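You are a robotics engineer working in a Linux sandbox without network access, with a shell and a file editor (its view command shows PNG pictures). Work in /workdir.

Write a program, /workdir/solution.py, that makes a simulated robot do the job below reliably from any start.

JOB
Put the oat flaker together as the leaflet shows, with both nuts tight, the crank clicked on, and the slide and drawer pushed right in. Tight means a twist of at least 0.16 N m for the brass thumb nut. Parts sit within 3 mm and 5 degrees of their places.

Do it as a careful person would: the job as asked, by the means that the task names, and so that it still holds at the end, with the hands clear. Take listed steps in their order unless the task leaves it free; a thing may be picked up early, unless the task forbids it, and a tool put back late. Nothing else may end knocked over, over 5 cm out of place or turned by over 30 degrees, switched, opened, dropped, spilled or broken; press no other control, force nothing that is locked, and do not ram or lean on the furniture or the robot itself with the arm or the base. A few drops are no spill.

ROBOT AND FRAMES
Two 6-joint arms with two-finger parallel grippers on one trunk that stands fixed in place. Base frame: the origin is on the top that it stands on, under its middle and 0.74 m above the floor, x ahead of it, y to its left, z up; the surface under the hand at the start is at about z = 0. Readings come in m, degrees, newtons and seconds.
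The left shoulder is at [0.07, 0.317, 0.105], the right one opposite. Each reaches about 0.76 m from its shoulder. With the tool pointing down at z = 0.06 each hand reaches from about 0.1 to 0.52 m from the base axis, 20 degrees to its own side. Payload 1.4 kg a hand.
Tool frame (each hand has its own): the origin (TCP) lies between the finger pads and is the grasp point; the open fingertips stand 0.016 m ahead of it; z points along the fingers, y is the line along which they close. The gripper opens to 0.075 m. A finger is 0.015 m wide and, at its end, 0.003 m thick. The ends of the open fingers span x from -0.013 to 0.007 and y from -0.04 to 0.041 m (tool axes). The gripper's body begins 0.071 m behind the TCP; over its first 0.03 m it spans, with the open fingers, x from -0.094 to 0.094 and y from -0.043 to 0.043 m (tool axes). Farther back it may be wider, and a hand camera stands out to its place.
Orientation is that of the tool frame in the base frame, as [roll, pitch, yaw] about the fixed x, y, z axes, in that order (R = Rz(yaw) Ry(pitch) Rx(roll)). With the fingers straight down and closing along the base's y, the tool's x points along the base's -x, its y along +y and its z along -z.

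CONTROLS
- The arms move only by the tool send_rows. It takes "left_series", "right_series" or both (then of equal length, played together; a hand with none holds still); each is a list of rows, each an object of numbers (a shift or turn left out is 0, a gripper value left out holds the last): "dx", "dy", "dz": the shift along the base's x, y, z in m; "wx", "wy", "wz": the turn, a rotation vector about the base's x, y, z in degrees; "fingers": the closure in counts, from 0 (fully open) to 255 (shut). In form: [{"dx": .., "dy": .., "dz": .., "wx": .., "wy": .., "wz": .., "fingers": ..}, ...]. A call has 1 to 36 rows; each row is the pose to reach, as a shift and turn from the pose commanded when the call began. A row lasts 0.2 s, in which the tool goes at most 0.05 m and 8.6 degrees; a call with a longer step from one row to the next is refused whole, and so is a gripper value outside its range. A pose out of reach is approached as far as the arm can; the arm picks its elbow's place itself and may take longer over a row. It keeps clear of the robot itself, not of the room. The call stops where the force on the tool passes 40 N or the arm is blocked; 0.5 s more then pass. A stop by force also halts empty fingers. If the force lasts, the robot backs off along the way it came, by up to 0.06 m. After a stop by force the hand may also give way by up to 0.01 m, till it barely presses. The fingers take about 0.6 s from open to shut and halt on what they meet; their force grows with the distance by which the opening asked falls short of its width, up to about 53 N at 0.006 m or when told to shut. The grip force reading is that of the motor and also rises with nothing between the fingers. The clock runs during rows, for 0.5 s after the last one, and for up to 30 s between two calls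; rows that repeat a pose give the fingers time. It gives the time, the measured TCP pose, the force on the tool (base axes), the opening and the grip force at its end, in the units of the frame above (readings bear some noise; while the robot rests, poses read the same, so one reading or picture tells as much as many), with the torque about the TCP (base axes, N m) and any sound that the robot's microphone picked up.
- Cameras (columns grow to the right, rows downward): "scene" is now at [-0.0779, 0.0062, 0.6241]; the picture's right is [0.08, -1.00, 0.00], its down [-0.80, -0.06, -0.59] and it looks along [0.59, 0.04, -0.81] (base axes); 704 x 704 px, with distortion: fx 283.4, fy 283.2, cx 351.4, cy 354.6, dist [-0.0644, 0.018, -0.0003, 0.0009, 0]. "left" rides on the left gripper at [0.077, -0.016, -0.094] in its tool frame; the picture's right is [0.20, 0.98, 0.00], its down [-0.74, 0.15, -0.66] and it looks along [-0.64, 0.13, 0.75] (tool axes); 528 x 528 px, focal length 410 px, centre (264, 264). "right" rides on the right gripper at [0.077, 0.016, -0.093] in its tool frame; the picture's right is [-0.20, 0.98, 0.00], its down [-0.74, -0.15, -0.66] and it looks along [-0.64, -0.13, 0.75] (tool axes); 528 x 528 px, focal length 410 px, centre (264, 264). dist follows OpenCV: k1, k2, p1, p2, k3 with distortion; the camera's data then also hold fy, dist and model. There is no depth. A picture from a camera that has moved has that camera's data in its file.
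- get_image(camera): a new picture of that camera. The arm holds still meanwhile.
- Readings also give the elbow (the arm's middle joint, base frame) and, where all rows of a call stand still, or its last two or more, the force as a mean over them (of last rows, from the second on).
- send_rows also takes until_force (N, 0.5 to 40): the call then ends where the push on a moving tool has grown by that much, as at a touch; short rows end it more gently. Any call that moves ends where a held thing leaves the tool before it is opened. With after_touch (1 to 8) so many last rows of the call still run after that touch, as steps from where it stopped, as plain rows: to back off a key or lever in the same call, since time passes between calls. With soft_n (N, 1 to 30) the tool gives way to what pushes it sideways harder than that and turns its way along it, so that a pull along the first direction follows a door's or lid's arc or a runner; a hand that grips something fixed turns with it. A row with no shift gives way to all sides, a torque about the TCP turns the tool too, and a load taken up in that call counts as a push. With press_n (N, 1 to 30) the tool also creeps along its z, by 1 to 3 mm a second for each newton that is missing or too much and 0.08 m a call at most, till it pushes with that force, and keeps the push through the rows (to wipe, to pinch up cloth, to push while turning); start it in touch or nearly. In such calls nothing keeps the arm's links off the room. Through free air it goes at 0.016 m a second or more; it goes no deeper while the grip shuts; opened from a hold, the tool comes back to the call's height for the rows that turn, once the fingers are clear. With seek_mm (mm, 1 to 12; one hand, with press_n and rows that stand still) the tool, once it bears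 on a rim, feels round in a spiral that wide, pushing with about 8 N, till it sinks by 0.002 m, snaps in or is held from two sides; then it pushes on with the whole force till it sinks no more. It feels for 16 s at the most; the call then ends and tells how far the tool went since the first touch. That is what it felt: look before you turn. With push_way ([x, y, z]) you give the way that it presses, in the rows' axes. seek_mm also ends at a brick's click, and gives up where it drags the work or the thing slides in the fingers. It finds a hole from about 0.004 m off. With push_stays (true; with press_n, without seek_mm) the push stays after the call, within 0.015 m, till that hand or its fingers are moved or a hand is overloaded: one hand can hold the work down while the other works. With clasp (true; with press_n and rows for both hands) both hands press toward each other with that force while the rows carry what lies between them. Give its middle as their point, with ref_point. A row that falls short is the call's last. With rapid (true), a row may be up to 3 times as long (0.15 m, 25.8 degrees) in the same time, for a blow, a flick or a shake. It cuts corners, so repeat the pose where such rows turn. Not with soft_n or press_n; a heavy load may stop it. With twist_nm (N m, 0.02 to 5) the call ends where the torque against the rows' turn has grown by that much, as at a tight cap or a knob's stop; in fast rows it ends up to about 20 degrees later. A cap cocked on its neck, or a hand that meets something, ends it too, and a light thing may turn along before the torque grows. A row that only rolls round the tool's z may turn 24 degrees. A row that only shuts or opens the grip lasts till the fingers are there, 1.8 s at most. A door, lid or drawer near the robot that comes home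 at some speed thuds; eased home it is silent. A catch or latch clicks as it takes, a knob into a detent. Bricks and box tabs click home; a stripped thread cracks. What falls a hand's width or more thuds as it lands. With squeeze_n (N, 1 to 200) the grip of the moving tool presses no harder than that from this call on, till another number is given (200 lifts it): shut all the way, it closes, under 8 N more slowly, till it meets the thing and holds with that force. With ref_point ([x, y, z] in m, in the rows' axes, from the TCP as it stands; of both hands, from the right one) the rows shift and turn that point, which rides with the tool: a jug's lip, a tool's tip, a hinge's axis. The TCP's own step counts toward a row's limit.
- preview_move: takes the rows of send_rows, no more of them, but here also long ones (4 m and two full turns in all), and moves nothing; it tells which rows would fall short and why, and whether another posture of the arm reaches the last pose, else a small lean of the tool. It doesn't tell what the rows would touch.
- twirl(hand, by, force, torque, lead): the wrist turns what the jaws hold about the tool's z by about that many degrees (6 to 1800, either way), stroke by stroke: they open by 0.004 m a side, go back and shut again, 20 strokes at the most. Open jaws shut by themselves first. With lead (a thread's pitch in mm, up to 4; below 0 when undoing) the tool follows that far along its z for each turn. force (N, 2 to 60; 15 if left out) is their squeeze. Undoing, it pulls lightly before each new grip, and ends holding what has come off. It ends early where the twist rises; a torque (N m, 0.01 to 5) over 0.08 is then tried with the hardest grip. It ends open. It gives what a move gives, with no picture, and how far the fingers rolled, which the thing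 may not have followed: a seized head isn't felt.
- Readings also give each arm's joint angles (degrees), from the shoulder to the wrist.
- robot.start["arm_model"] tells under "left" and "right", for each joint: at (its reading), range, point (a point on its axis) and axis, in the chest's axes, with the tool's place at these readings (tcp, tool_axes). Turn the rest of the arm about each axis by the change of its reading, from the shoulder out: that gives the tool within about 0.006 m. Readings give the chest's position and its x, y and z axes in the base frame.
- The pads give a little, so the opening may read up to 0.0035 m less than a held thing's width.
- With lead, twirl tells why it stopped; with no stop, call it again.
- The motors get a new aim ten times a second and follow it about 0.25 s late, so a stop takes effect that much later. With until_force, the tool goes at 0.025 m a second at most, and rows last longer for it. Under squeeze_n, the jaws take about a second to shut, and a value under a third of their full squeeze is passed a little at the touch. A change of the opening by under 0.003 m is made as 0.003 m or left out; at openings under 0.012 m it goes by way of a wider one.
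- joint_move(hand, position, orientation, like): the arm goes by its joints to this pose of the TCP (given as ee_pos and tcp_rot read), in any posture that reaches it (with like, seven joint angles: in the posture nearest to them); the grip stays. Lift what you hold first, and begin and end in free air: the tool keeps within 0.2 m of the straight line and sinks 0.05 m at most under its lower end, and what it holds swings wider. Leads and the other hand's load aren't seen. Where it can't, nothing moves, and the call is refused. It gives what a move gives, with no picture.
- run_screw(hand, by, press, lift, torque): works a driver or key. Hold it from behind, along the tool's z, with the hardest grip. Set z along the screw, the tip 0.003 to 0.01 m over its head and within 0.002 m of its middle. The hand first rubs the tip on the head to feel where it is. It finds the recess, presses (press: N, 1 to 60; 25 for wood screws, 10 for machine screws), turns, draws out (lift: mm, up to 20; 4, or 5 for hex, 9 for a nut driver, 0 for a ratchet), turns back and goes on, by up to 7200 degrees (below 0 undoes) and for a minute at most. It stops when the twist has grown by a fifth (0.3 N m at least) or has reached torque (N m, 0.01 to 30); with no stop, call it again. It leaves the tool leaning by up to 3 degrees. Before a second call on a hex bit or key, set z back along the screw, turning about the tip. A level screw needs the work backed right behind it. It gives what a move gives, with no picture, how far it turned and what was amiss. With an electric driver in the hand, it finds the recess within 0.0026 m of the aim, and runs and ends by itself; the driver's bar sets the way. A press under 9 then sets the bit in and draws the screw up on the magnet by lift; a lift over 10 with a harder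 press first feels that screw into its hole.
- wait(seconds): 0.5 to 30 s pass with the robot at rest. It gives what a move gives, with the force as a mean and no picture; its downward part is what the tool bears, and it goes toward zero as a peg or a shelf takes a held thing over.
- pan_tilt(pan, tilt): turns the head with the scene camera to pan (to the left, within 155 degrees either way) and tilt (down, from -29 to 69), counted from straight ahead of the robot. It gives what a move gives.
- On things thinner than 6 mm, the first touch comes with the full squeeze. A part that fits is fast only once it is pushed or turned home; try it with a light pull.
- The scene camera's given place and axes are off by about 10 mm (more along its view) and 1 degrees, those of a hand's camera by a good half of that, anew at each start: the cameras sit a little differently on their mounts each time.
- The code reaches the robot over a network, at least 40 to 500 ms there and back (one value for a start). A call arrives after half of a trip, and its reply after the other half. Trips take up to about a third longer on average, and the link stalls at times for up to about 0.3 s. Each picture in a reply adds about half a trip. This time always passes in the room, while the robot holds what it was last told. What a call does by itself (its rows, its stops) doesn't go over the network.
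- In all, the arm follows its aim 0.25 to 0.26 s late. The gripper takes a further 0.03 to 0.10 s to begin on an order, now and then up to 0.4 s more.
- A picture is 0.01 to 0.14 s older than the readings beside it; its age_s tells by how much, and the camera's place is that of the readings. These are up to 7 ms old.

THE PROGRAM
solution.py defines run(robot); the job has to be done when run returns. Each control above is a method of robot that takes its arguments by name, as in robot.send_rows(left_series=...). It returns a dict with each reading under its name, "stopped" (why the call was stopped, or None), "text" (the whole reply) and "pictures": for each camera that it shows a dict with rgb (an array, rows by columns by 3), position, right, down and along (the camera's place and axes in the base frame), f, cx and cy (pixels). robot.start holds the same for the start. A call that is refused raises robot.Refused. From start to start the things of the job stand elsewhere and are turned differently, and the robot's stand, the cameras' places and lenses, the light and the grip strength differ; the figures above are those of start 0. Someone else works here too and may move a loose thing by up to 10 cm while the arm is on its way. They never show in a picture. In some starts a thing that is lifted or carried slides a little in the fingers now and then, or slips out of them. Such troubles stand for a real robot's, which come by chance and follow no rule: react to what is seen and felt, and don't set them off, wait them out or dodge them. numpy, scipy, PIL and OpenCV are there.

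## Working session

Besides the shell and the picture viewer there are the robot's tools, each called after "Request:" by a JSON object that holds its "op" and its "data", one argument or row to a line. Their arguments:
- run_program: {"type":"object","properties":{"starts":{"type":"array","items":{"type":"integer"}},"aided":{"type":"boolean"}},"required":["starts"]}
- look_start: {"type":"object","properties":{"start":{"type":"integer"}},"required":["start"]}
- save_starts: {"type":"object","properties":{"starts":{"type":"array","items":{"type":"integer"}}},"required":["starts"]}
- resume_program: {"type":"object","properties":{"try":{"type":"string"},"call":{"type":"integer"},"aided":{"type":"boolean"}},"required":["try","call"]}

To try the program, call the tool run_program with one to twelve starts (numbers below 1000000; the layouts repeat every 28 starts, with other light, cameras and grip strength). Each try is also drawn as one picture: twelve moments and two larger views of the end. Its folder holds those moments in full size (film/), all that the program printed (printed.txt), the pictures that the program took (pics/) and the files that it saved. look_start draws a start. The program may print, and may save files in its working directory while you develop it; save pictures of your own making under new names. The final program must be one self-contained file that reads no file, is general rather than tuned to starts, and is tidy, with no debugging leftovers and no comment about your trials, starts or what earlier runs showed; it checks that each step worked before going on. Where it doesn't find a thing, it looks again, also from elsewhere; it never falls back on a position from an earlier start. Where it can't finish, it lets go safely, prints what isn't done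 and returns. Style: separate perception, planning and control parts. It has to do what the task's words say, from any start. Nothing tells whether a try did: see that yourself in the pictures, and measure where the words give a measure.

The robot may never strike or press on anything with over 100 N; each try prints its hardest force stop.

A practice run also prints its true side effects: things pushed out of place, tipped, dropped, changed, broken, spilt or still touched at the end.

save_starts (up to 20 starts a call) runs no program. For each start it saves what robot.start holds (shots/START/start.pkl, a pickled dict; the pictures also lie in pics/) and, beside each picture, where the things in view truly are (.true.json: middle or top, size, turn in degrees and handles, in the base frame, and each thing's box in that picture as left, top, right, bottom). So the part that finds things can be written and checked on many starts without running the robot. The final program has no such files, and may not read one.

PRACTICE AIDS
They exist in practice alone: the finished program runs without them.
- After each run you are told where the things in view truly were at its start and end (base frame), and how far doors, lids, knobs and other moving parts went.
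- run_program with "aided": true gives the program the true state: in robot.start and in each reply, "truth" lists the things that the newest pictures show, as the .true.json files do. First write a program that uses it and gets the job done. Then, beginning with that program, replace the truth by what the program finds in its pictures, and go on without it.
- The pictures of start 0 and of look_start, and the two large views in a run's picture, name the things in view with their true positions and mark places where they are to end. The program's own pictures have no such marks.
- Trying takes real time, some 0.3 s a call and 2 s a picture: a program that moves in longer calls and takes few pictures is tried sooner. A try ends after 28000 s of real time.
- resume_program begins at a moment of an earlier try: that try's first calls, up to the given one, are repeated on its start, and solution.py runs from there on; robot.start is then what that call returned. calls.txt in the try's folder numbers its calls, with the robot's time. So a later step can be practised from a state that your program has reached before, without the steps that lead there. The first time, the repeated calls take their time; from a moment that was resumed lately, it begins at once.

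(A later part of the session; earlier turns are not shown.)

```bash
cd /workdir && wc -l src/*.py dev/*.py && ls runs
```

```text
   90 src/a_geometry.py
  121 src/b_shapes.py
  132 src/c_parts.py
   81 src/d_kinematics.py
  126 src/e_world.py
  200 src/f_vision.py
  190 src/g_perception.py
  294 src/h_planning.py
  113 src/i_control.py
  154 src/j_skills.py
   31 dev/basic.py
   29 dev/calrun.py
   16 dev/crop.py
   20 dev/exp1.py
   40 dev/exp2.py
   91 dev/fitlab.py
   63 dev/harness.py
   42 dev/kin.py
   62 dev/lab.py
   14 dev/ov.py
   14 dev/sheet.py
   40 dev/survey.py
    9 dev/tri.py
 1972 total
003_start1
004_start0
005_start0
006_start0
007_start2
008_start1
008_start2
008_start3
009_start1
010_start1
011_start1
```

```bash
cd /workdir && cat src/a_geometry.py src/b_shapes.py src/c_parts.py
```

```text
import collections
import functools
import itertools

import cv2
import numpy as np
from scipy import ndimage
from scipy.optimize import least_squares
from scipy.sparse.csgraph import dijkstra
from scipy.spatial import ConvexHull, cKDTree
from scipy.spatial.transform import Rotation

# =====================================================================================
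# Geometry.  Poses are 4x4 matrices, lengths are metres and angles are degrees.
# =====================================================================================

MM = 0.001
X, Y, Z = np.eye(3)


def pose(position=(0, 0, 0), rotation=None):
    T = np.eye(4)
    T[:3, 3] = position
    if rotation is not None:
        T[:3, :3] = rotation
    return T


def shift(x=0.0, y=0.0, z=0.0):
    return pose((x, y, z))


def turn(axis, degrees):
    return pose(rotation=cv2.Rodrigues(np.asarray(axis, float) * np.radians(degrees))[0])


def flat_pose(x, y, yaw, z=0.0):
    return shift(x, y, z) @ turn(Z, yaw)


def inverse(T):
    return pose(-T[:3, :3].T @ T[:3, 3], T[:3, :3].T)


def apply(T, points):
    return np.asarray(points, float) @ T[:3, :3].T + T[:3, 3]


def yaw_of(T):
    return np.degrees(np.arctan2(T[1, 0], T[0, 0]))


def wrap(angle, period=360.0):
    return (angle + period / 2) % period - period / 2


def norm(v):
    return float(np.linalg.norm(v))


def unit(v):
    return np.asarray(v, float) / max(norm(v), 1e-12)


def rotation_vector(R):
    return np.degrees(Rotation.from_matrix(R[:3, :3]).as_rotvec())


def difference(A, B):
    """Shift and rotation vector that take pose A to pose B, in the axes they are given in."""
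    return np.r_[B[:3, 3] - A[:3, 3], rotation_vector(B[:3, :3] @ A[:3, :3].T)]


def displaced(T, step):
    """Pose T after a shift and a turn about its own origin, as given by difference()."""
    return pose(T[:3, 3] + step[:3], turn(step[3:], 1.0)[:3, :3] @ T[:3, :3])


def lifted(T, height):
    return shift(z=height) @ T


def between(A, B, step=0.01, step_angle=3.0):
    """Poses on the straight way from A to B, without A."""
    d = difference(A, B)
    n = max(1, int(np.ceil(max(norm(d[:3]) / step, norm(d[3:]) / step_angle))))
    return [displaced(A, d * i / n) for i in range(1, n + 1)]


FINGERS_DOWN = turn(Y, 180)
# =====================================================================================
# Shapes: unions of convex solids, with the points on their edges that a camera can see
# =====================================================================================


class Solid:
    """Convex hull of points given in millimetres.  Shallow creases count only as outlines."""

    def __init__(self, points, weight=1.0):
        self.points = np.array(points, float) * MM
        self.weight = weight
        hull = ConvexHull(self.points)
        self.planes = hull.equations[np.unique(np.round(hull.equations, 7), axis=0, return_index=True)[1]]
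        self.edges = []
        for i, (corners, neighbours) in enumerate(zip(hull.simplices, hull.neighbors)):
            for k, j in enumerate(neighbours):
                normals = hull.equations[[i, j], :3]
                if i < j and normals[0] @ normals[1] < 0.99999:
                    self.edges.append((*self.points[np.delete(corners, k)], *normals))


def block(xs, ys, zs, weight=1.0):
    return Solid(list(itertools.product(xs, ys, zs)), weight)


def ring(axis, middle, radius, level, sides=28):
    """Corners of a circle around a line along the given axis (0, 1 or 2)."""
    angles = np.arange(sides) * 2 * np.pi / sides
    flat = np.array(middle) + radius * np.stack([np.cos(angles), np.sin(angles)], 1)
    return np.insert(flat, axis, level, axis=1)


def lathed(axis, middle, profile, weight=1.0, sides=28):
    """Solid of revolution; the profile lists (place along the axis, radius)."""
    return Solid(np.vstack([ring(axis, middle, radius, level, sides) for level, radius in profile]), weight)


def rod(axis, middle, radius, ends, weight=1.0, sides=28):
    return lathed(axis, middle, [(end, radius) for end in ends], weight, sides)


class Shape:
    """Solids, plus lines drawn on them, sampled into edge points."""

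    def __init__(self, solids, lines=(), spacing=0.002, clear=False):
        self.solids, self.clear = solids, clear
        corners = np.vstack([s.points for s in solids])
        self.low, self.high = corners.min(0), corners.max(0)
        self.middle = (self.low + self.high) / 2
        self.radius = np.linalg.norm(corners - self.middle, axis=1).max()
        self.planes = np.vstack([s.planes for s in solids])
        self.first_plane = np.cumsum([0] + [len(s.planes) for s in solids[:-1]])
        self.boxes = np.array([(s.points.min(0), s.points.max(0)) for s in solids])
        self.corners = corners
        edges = [(*edge, s.weight) for s in solids for edge in s.edges]
        for line in lines:
            line = np.array(line, float) * MM
            edges += [(a, b, 0 * X, 0 * X, 1.0) for a, b in zip(line, line[1:])]
        rows = []
        for a, b, n1, n2, weight in edges:
            n = max(1, int(round(norm(b - a) / spacing)))
            share = weight * min(1.0, norm(b - a) / n / spacing)
            rows += [np.r_[a + (b - a) * (i + 0.5) / n, unit(b - a), n1, n2, share] for i in range(n) if weight > 0]
        rows = np.array(rows).reshape(-1, 13)
        rows = rows[self._on_crease(rows[:, :3], rows[:, 3:6], rows[:, 6:9], rows[:, 9:12])]
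        self.points, self.tangents, self.weights = rows[:, :3], rows[:, 3:6], rows[:, 12]
        self.normals = rows[:, 6:12].reshape(-1, 2, 3)
        self.smooth = (self.normals[:, 0] * self.normals[:, 1]).sum(1) > 0.92

    def depth(self, points):
        """Roughly how far outside the shape the points are; negative inside."""
        heights = points @ self.planes[:, :3].T + self.planes[:, 3]
        return np.maximum.reduceat(heights, self.first_plane, axis=1).min(1)

    def distance(self, points):
        """Like depth, but close to the true distance off edges and corners too."""
        heights = np.maximum.reduceat(points @ self.planes[:, :3].T + self.planes[:, 3], self.first_plane, axis=1)
        beyond = np.maximum(np.maximum(self.boxes[:, 0] - points[:, None], points[:, None] - self.boxes[:, 1]), 0)
        return np.where(heights > 0, np.maximum(heights, np.sqrt((beyond * beyond).sum(2))), heights).min(1)

    def spheres(self):
        """Rows of x, y, z, radius that stand for the shape when it is carried."""
        points = np.vstack([self.corners, self.points])
        cells = np.round(points / np.clip(self.radius / 5, 0.008, 0.018))
        points = points[np.unique(cells, axis=0, return_index=True)[1]]
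        return np.c_[points, np.zeros(len(points))]

    def _on_crease(self, points, tangents, n1, n2):
        """Drops the edge points that are buried, or that lie on a flat joint of two solids."""
        if len(points) == 0:
            return np.zeros(0, bool)
        across = np.cross(tangents, n1)
        angles = (np.arange(24) + 0.37) * np.pi / 12
        filled = sum(self.depth(points + 5e-5 * (np.cos(a) * n1 + np.sin(a) * across)) < 0 for a in angles)
        shallow = (n1 * n2).sum(1) > 0.92
        return (filled < 24) & ((filled != 12) | shallow) | (np.abs(n1).sum(1) == 0)

    def hides(self, eye, points, grow=0.0):
        """Which of the points are behind the shape as seen from the eye, both in its own frame."""
        rays = points - eye
        length = np.linalg.norm(rays, axis=1)
        to_middle = self.middle - eye
        along = rays @ to_middle / length
        near = (to_middle @ to_middle - along ** 2 < (self.radius + grow) ** 2) & (length > along - self.radius)
        hidden = np.zeros(len(points), bool)
        if near.any():
            height = self.planes[:, :3] @ eye + self.planes[:, 3] - grow + 4e-5
            slope = (rays[near] / length[near, None]) @ self.planes[:, :3].T
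            reach = -height / np.where(np.abs(slope) < 1e-9, 1e-9, slope)
            enter = np.maximum.reduceat(np.where(slope <= -1e-9, reach, 0), self.first_plane, axis=1)
            leave = np.minimum.reduceat(np.where(slope > -1e-9, reach, 9), self.first_plane, axis=1)
            hidden[near] = ((enter < leave) & (enter < length[near, None] - 3e-4)).any(1)
        return hidden

    def seen_from(self, eye):
        """Indices of the edge points that the shape itself leaves visible from the eye."""
        facing = np.einsum("nkj,nj->nk", self.normals, eye - self.points) > 0
        drawn = ~self.normals.any(axis=(1, 2))
        index = np.flatnonzero(np.where(self.smooth, facing[:, 0] != facing[:, 1], facing.any(1) | drawn))
        return index[~self.hides(eye, self.points[index])]
# =====================================================================================
# The things, in millimetres.  Each is drawn as it sits in the flaker: x to the back, y to the left.
# =====================================================================================

BOTH = (1, -1)
CHEEK_TOP, STUD_TOP, STUD_Y, SLOT_X, GROOVE_X = 128.5, 155.5, 51.1, 15.5, 38.0
SLOT_FLOOR, GROOVE_FLOOR, BASE_TOP = 106.0, 77.0, 16.2


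def circle(axis, middle, radius, level):
    corners = ring(axis, middle, radius, level)
    return np.vstack([corners, corners[:1]])


def knob(axis, middle, radius, start, end):
    edge = np.sign(end - start)
    return lathed(axis, middle, [(start, radius - 3), (start + edge, radius - 1), (start + 3 * edge, radius),
                                 (end - 3 * edge, radius), (end - edge, radius - 1), (end, radius - 3)], 0.3, 20)


def frame_shape():
    solids = [block((-75, 59.4), (-75, 75), (0, BASE_TOP)), block((41.6, 49.8), (-39.2, 39.2), (BASE_TOP, 74.3))]
    for side in BOTH:
        ys, upper = (39.2 * side, 62.9 * side), (GROOVE_FLOOR, CHEEK_TOP)
        solids += [block((-49.8, 49.8), ys, (BASE_TOP, GROOVE_FLOOR)), block((-24, 24), ys, (GROOVE_FLOOR, SLOT_FLOOR)),
                   block((-7, 7), ys, (SLOT_FLOOR, CHEEK_TOP)), rod(2, (0, side * STUD_Y), 2.8, (CHEEK_TOP, STUD_TOP), 0.7, 18)]
        for end in BOTH:
            solids += [block((24 * end, 35.65 * end), ys, upper), block((40.4 * end, 49.8 * end), ys, upper),
                       block((35.65 * end, 40.4 * end), (44.1 * side, 62.9 * side), upper)]
    return Shape(solids, spacing=0.0025)


def bush_shape():
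    solids = [block((-4.7, 4.7), (-15.4, 15.4), (0.3, 5.6), 0.6)]
    for side in BOTH:
        solids.append(block((4.7 * side, 8 * side), (-15.4, 15.4), (0.3, 21.4)))
        solids += [block((8 * side, 10.85 * side), (13 * end, 15.4 * end), (0.3, 21.4)) for end in BOTH]
    return Shape(solids, spacing=0.001)


def roller_shape(right_end, *collar):
    drum = lathed(1, (0, 0), [(-34, 14), (-33, 15), (33, 15), (34, 14)], 0.6)
    return Shape([drum, rod(1, (0, 0), 4, (-right_end, 80), sides=18), *collar], spacing=0.0015)


def clamp_shape():
    feet = [block((end * SLOT_X - 3.3, end * SLOT_X + 3.3), (-8.1, 8.1), (-7.5, 0)) for end in BOTH]
    return Shape([block((-31, 31), (-12, 12), (0, 17)), *feet], [circle(2, (0, 0), 3.5, 17)], 0.001)


def crank_shape():
    grip = lathed(1, (0, -72), [(-18, 7), (-22, 9.1), (-67, 9.1), (-71, 7)], 0.7, 20)
    return Shape([rod(1, (0, 0), 10, (-18, 0)), block((-6.5, 6.5), (-18, -13), (-77, 0)), grip], spacing=0.0012)


def hopper_shape():
    solids = [block((-40, 40), (-36.6, 36.6), (0, 38.7))]
    sections = ((40, 36.6, 38.7), (17, 31, 38.7), (60, 60, 93), (54.4, 54.4, 93))
    for side in BOTH:
        wall = (54.4 * side, 60 * side)
        solids += [block(wall, (-60, 60), (93, 107)), block((-54.4, 54.4), wall, (93, 107)),
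                   Solid([(x * side, y * end, z) for x, y, z in sections for end in BOTH]),
                   Solid([(x * end, y * side, z) for x, y, z in sections for end in BOTH])]
    return Shape(solids, [[(-40, 26, 19), (-40, -26, 19), (-40, -26, 23.7), (-40, 26, 23.7), (-40, 26, 19)]])


def slide_shape():
    top = [(0, 14.4, 3.5), (0, 25.5, 3.5), (78, 25.5, 3.5), (78, -25.5, 3.5), (0, -25.5, 3.5), (0, -14.4, 3.5)]
    return Shape([block((0, 78), (-25.5, 25.5), (0, 3.5), 0), block((-15.3, 0), (-14.4, 14.4), (0, 17.5))], [top], 0.0012)


def drawer_shape():
    solids = [block((0, 91.2), (-38.3, 38.3), (0, 4)), block((-7.2, 0), (-46, 46), (0, 56.7))]
    solids += [block((0, 91.2), (38.3 * side, 33.7 * side), (4, 51.4)) for side in BOTH]
    solids += [block(xs, (-33.7, 33.7), (4, 51.4)) for xs in ((0, 4.6), (86.6, 91.2))]
    return Shape(solids + [rod(0, (0, 30), 4.8, (-7.2, -18.2), 0.5, 18), knob(0, (0, 30), 11, -18.2, -29.5)])


def lid_shape():
    return Shape([block((-61, 61), (-61, 61), (0, 6)), block((-53, 53), (-53, 53), (-5, 0), 0),
                  rod(2, (0, 0), 5.8, (6, 24), 0.5, 18), knob(2, (0, 0), 12.2, 24, 33.5)])


def rest_shape():
    bars = [block((-47, 47), (side * 46, side * 58), (0, 24), 0.5) for side in BOTH]
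    return Shape(bars + [block((-12, 12), (-46, 46), (0, 4.2), 0.3)])


FRAME, BUSH, CLAMP, CRANK = frame_shape(), bush_shape(), clamp_shape(), crank_shape()
HOPPER, SLIDE, DRAWER, LID, REST = hopper_shape(), slide_shape(), drawer_shape(), lid_shape(), rest_shape()
SHORT_ROLLER = roller_shape(80)
LONG_ROLLER = roller_shape(92, rod(1, (0, 0), 8, (-80, -72), 1.5))
GUARD = Shape([block((-1.9, 1.9), (-43.5, 43.5), (0, 60))], spacing=0.0015, clear=True)
GUARD_BLOCK = Shape([block((-38, 38), (-30, 30), (0, 17.7))])
NUT = Shape([rod(2, (0, 0), 11.9, (0, 16))], [circle(2, (0, 0), 4.1, z) for z in (0, 16)], 0.001)

FINGER_OUTLINE = np.array([(-57.9, 2.86, -43.8), (-16.65, 0.05, 1.85), (-4.2, 0.05, 15.6), (6.1, 0.05, 15.65),
                           (6.85, 2.7, 16), (7, 7.55, -11.6), (7.1, 22.9, -48.8)])


@functools.lru_cache(maxsize=None)
def hand_shape(opening_mm):
    """The fingers and the gripper's body in the tool frame; they only hide other things."""
    knee = [(-28, 1, -11.6), (-28, 7.5, -11.6), (7, 0.5, -11.6), FINGER_OUTLINE[5]]
    blade = [*FINGER_OUTLINE[1:5], (-4.2, 2.7, 15.6), *knee]
    root = [(7.2, 30, -68), (7.2, 2.5, -68), (-85, 3, -68), (-85, 26, -68), *knee]
    solids = [Solid((np.array(points) + [0, opening_mm / 2, 0]) * [1, side, 1], 0)
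              for points in (blade, root) for side in BOTH]
    return Shape(solids + [block((-97, 8), (-48, 48), (-92, -66), 0), rod(2, (-44, 0), 32, (-92, -180), 0, 8)])


def outline_shape(opening_mm):
    """The outline of the fingers as the hand's own camera sees it."""
    lines = [(FINGER_OUTLINE + [0, opening_mm / 2, 0]) * [1, side, 1] for side in BOTH]
    return Shape([block((-94, 8), (-48, 48), (-110, -100), 0)], lines, 0.001)


FINGER_SECTIONS = [(14.2, -5.4, 3), (11, -8.4, 3.3), (7, -12, 4), (2, -16.5, 5), (-4, -22, 6), (-12, -29, 8),
                   (-22, -38, 12), (-34, -49, 17), (-48, -62, 23), (-60, -97, 25)]
BODY_SPHERES = [(x, y, -82, 20) for x in (-80, -45, -10) for y in (-26, 0, 26)] + [
    (-44, 0, -112, 34), (-44, 0, -150, 38), (10, 0, -112, 14), (35, 0, -110, 14), (60, 0, -108, 14)]


@functools.lru_cache(maxsize=None)
def hand_spheres(opening_mm, camera_y_mm):
    """Rows of x, y, z, radius that cover the hand, in the tool frame."""
    rows = BODY_SPHERES + [(87, camera_y_mm, -105, 20)]
    for z, far, thickness in FINGER_SECTIONS:
        radius = thickness / 2
        for x in np.linspace(far + radius, 7 - radius, int((7 - far - thickness) / max(4, 1.6 * radius)) + 2):
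            rows += [(x, side * (opening_mm / 2 + radius), z, radius) for side in BOTH]
    return np.array(rows) * MM
```

```bash
cd /workdir && cat src/d_kinematics.py src/e_world.py
```

```text
# =====================================================================================
# Kinematics
# =====================================================================================


class Kinematics:
    """Closed-form model of one arm.  Joint rows are [base, shoulder, elbow, pitch, yaw, roll], as read.

    Its errors are the joints' offsets (6), the mount's and the tool's displacement (6 each) and the
    sag of three joints.  Without errors it is the model that the robot itself uses.
    """

    SHOULDER = np.array([0.02, 0.105])
    UPPER, FORE, FORE_BEND, WRIST = 0.264, float(np.hypot(0.245, 0.06)), 13.761, 0.074
    TCP_FROM_WRIST = np.array([0.044, 0.0, 0.1663])
    USUAL_ERRORS = np.r_[np.zeros(18), 1, 1, 1]
    ERROR_SPREADS = np.r_[1.5, 0.6, 0.8, 1.3, 1.5, 1.8, [0.002] * 3, 0.4, 0.6, 0.01, [0.0012] * 3, [0.2] * 3, [0.3] * 3]

    def __init__(self, description, errors=np.zeros(21)):
        self.description, self.errors = description, errors
        self.mount = displaced(shift(*description["point"][0][:2]), errors[6:12])
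        self.tool = shift(*self.TCP_FROM_WRIST) @ displaced(np.eye(4), errors[12:18])
        limits = np.array(description["range"], float)[[0, 1, 3, 4, 5, 6]]
        limits[[0, 5]] *= np.sign(description["axis"][0][2])
        self.low, self.high = limits.min(1), limits.max(1)
        self.low[4], self.high[4] = 15, 165

    def _misreading(self, q):
        a = np.radians(q)
        lean = a[:, 1:4].sum(1)
        slant = np.cos(lean) * np.cos(a[:, 4])
        sag = np.zeros_like(q)
        sag[:, 1] = self.errors[18] * (0.37 * np.sin(a[:, 1]) + 0.27 * np.sin(a[:, 1] + a[:, 2] - 0.24))
        sag[:, 3] = self.errors[19] * 0.64 * np.sin(lean)
        sag[:, 4] = -self.errors[20] * (0.25 * slant + 0.12 * np.tanh(10 * slant))
        return self.errors[:6] + sag

    def solve(self, poses):
        """Joint angles for tool poses, and how many degrees each solution is within the limits."""
        T = inverse(self.mount) @ np.asarray(poses).reshape(-1, 4, 4) @ inverse(self.tool)
        tx, tz, wrist = T[:, :3, 0], T[:, :3, 2], T[:, :3, 3]
        azimuth = np.arctan2(wrist[:, 1], wrist[:, 0])
        out = np.stack([np.cos(azimuth), np.sin(azimuth), 0 * azimuth], 1)
        lean = np.arctan2((tz * out).sum(1), tz[:, 2]) % (2 * np.pi)
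        r = np.hypot(wrist[:, 0], wrist[:, 1]) - self.WRIST * np.sin(lean) - self.SHOULDER[0]
        h = wrist[:, 2] - self.WRIST * np.cos(lean) - self.SHOULDER[1]
        cosine = (r * r + h * h - self.UPPER ** 2 - self.FORE ** 2) / (2 * self.UPPER * self.FORE)
        bend = np.arccos(np.clip(cosine, -1, 1))
        shoulder = np.arctan2(r, h) - np.arctan2(self.FORE * np.sin(bend), self.UPPER + self.FORE * np.cos(bend))
        hinge = out * np.cos(lean)[:, None] - Z * np.sin(lean)[:, None]
        yaw = np.arccos(np.clip((tz * np.cross(Z, out)).sum(1), -1, 1))
        roll = np.arctan2((np.cross(hinge, tx) * tz).sum(1), (hinge * tx).sum(1))
        true = np.degrees(np.stack([azimuth, shoulder, bend, lean - shoulder - bend, yaw, roll], 1))
        true += [0, 0, self.FORE_BEND, -self.FORE_BEND, 0, 0]
        q = true - self._misreading(true - self.errors[:6])
        margin = np.minimum(q - self.low, self.high - q).min(1)
        return q, np.minimum(margin, (0.965 - cosine) * 100)

    def chain(self, joints):
        """Tool poses, and the shoulder, elbow, pitch joint and wrist points, for rows of joints."""
        q = np.asarray(joints, float).reshape(-1, 6)
        a = np.radians(q + self._misreading(q))
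        out = np.stack([np.cos(a[:, 0]), np.sin(a[:, 0]), 0 * a[:, 0]], 1)

        def link(angle):
            return out * np.sin(angle)[:, None] + Z * np.cos(angle)[:, None]

        lean = a[:, 1:4].sum(1)
        shoulder = out * self.SHOULDER[0] + Z * self.SHOULDER[1]
        elbow = shoulder + self.UPPER * link(a[:, 1])
        pitch = elbow + self.FORE * link(a[:, 1] + a[:, 2] - np.radians(self.FORE_BEND))
        wrist = pitch + self.WRIST * link(lean)
        tz = link(lean) * np.sin(a[:, 4:5]) + np.cross(Z, out) * np.cos(a[:, 4:5])
        hinge = link(lean + np.pi / 2)
        tx = hinge * np.cos(a[:, 5:6]) + np.cross(tz, hinge) * np.sin(a[:, 5:6])
        T = np.tile(np.eye(4), (len(a), 1, 1))
        T[:, :3] = np.stack([tx, np.cross(tz, tx), tz, wrist], 2)
        return self.mount @ T @ self.tool, apply(self.mount, np.stack([shoulder, elbow, pitch, wrist], 1))

    def tool_pose(self, joints):
        return self.chain(joints)[0][0]
# =====================================================================================
# The world: the kinds of part, the ways to hold them, and where everything is believed to be
# =====================================================================================

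FINGERTIP = 0.016


def pinches(centre, closing, width, depths, cost=0.0, along=None, leans=range(-180, 180, 10)):
    """Grasps that close along one axis, with the fingertips reaching so many mm past the centre.

    Gives rows of (tool pose in the part's frame, width, cost), one for each lean about the closing
    axis, counted from the direction given as along.
    """
    closing = unit(closing)
    if along is None:
        along = -Z if abs(closing[2]) < 0.5 else X
    rows = []
    for lean, depth, side in itertools.product(leans, depths, BOTH):
        z = turn(closing, lean)[:3, :3] @ along
        rotation = np.stack([np.cross(side * closing, z), side * closing, z], 1)
        position = np.array(centre) * MM + z * (depth * MM - FINGERTIP)
        rows.append((pose(position, rotation), width * MM, cost + 0.5 * (depths[0] - depth)))
    return rows


def turns(axis, step, period=360):
    return [turn(axis, angle) for angle in np.arange(0, period, step)]


class Kind:
    """A sort of thing: its shape, its pose on the table at no yaw, the turns that leave it alike, its grasps."""

    def __init__(self, name, shape, lying=np.eye(4), alike=(np.eye(4),), grasps=(), squeeze=200):
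        self.name, self.shape, self.lying, self.alike, self.squeeze = name, shape, lying, list(alike), squeeze
        self.grasps, self.widths, self.costs = (np.array([row[k] for row in grasps]) for k in range(3))


def roller_grasps():
    return [row for spin in turns(Y, 15) for y in (-12, 0, 12) for row in
            pinches((0, y, 0), spin[:3, 0], 30, [5], abs(y) / 6, -spin[:3, 2], range(-40, 41, 20))]


def round_grasps(height, width, depths):
    return [row for spin in turns(Z, 15, 180) for row in
            pinches((0, 0, height), spin[:3, 0], width, depths, leans=range(-60, 61, 10))]


def hopper_grasps():
    return [row for side in turns(Z, 90) for row in
            pinches(side[:3, :3] @ [57.2, 0, 101], side[:3, 0], 5.6, [4], leans=range(-60, 61, 10))]


def drawer_grasps():
    leans = range(-50, 51, 10)
    sides = [row for side in BOTH for x, cost in ((20, 0), (45, 1)) for row in
             pinches((x, 36 * side, 40), Y, 4.6, [8], cost, leans=leans)]
    return sides + pinches((88.9, 0, 40), X, 4.6, [8], 3, leans=leans) + pinches((-1.3, 0, 42), X, 11.8, [6], 3, leans=leans)


ROLLER_HEIGHT, GUARD_HEIGHT = 0.024, 0.005
HALF_TURNS = turns(Z, 180)
KINDS = {kind.name: kind for kind in (
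    Kind("frame", FRAME), Kind("roller rest", REST), Kind("guard block", GUARD_BLOCK),
    Kind("bush", BUSH, alike=HALF_TURNS, 
         grasps=pinches((0, 0, 10), Y, 30.8, [5.5, 3.5]) + pinches((0, 0, 13), X, 18, [4], 4)),
    Kind("short roller", SHORT_ROLLER, shift(z=ROLLER_HEIGHT),
         [flip @ spin for flip in HALF_TURNS for spin in turns(Y, 15)], roller_grasps()),
    Kind("long roller", LONG_ROLLER, shift(z=ROLLER_HEIGHT), turns(Y, 15), roller_grasps()),
    Kind("guard", GUARD, shift(z=GUARD_HEIGHT), HALF_TURNS,
         pinches((0, 0, 50), X, 3.8, [7, 4], leans=range(-60, 61, 10))),
    Kind("clamp", CLAMP, shift(z=0.0075), HALF_TURNS, pinches((0, 0, 10), Y, 24, [5, 3])),
    Kind("nut", NUT, alike=turns(Z, 15), grasps=round_grasps(9, 23.8, [4])),
    Kind("crank", CRANK, shift(z=0.01) @ turn(Y, -90), turns(Y, -15, 91), pinches((0, -5, 0), Z, 20, [4], along=X)),
    Kind("hopper", HOPPER, shift(z=0.005), grasps=hopper_grasps()),
    Kind("slide", SLIDE, grasps=pinches((-8.5, 0, 10), Y, 28.8, [4], leans=range(-60, 61, 10))),
    Kind("drawer", DRAWER, grasps=drawer_grasps()),
    Kind("lid", LID, shift(z=0.005), turns(Z, 90), round_grasps(28.7, 24.4, [8])))}


class Thing:
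    """One thing in the room.  While an arm holds it, its pose follows from that arm's."""

    def __init__(self, kind, place):
        self.kind, self.shape = kind, kind.shape
        self.place, self.holder, self.grip, self.fitted = place, None, None, False

    @property
    def pose(self):
        return self.place if self.holder is None else self.holder.pose @ self.grip

    @property
    def middle(self):
        return apply(self.pose, self.shape.middle)

    @property
    def top(self):
        return apply(self.pose, self.shape.corners)[:, 2].max()


def obstacle(place, xs, ys, zs):
    return Thing(Kind("obstacle", Shape([block(xs, ys, zs, 0)])), place)


class World:
    """The frame, the other things and the two arms."""

    def __init__(self, arms):
        self.arms, self.frame = arms, None
        self.things = [obstacle(np.eye(4), (-50, 50), (-50, 50), (0, 50)),
                       obstacle(np.eye(4), (-110, 25), (-25, 25), (0, 700))]

    def add(self, name, place):
        self.things.append(Thing(KINDS[name], place))
        return self.things[-1]

    def named(self, name):
        return [thing for thing in self.things if thing.kind.name == name]

    def loose(self, name):
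        return [thing for thing in self.named(name) if not thing.fitted]

    def other(self, arm):
        return self.arms[1] if arm is self.arms[0] else self.arms[0]

    def load(self, arm):
        return next((thing for thing in self.things if thing.holder is arm), None)
```

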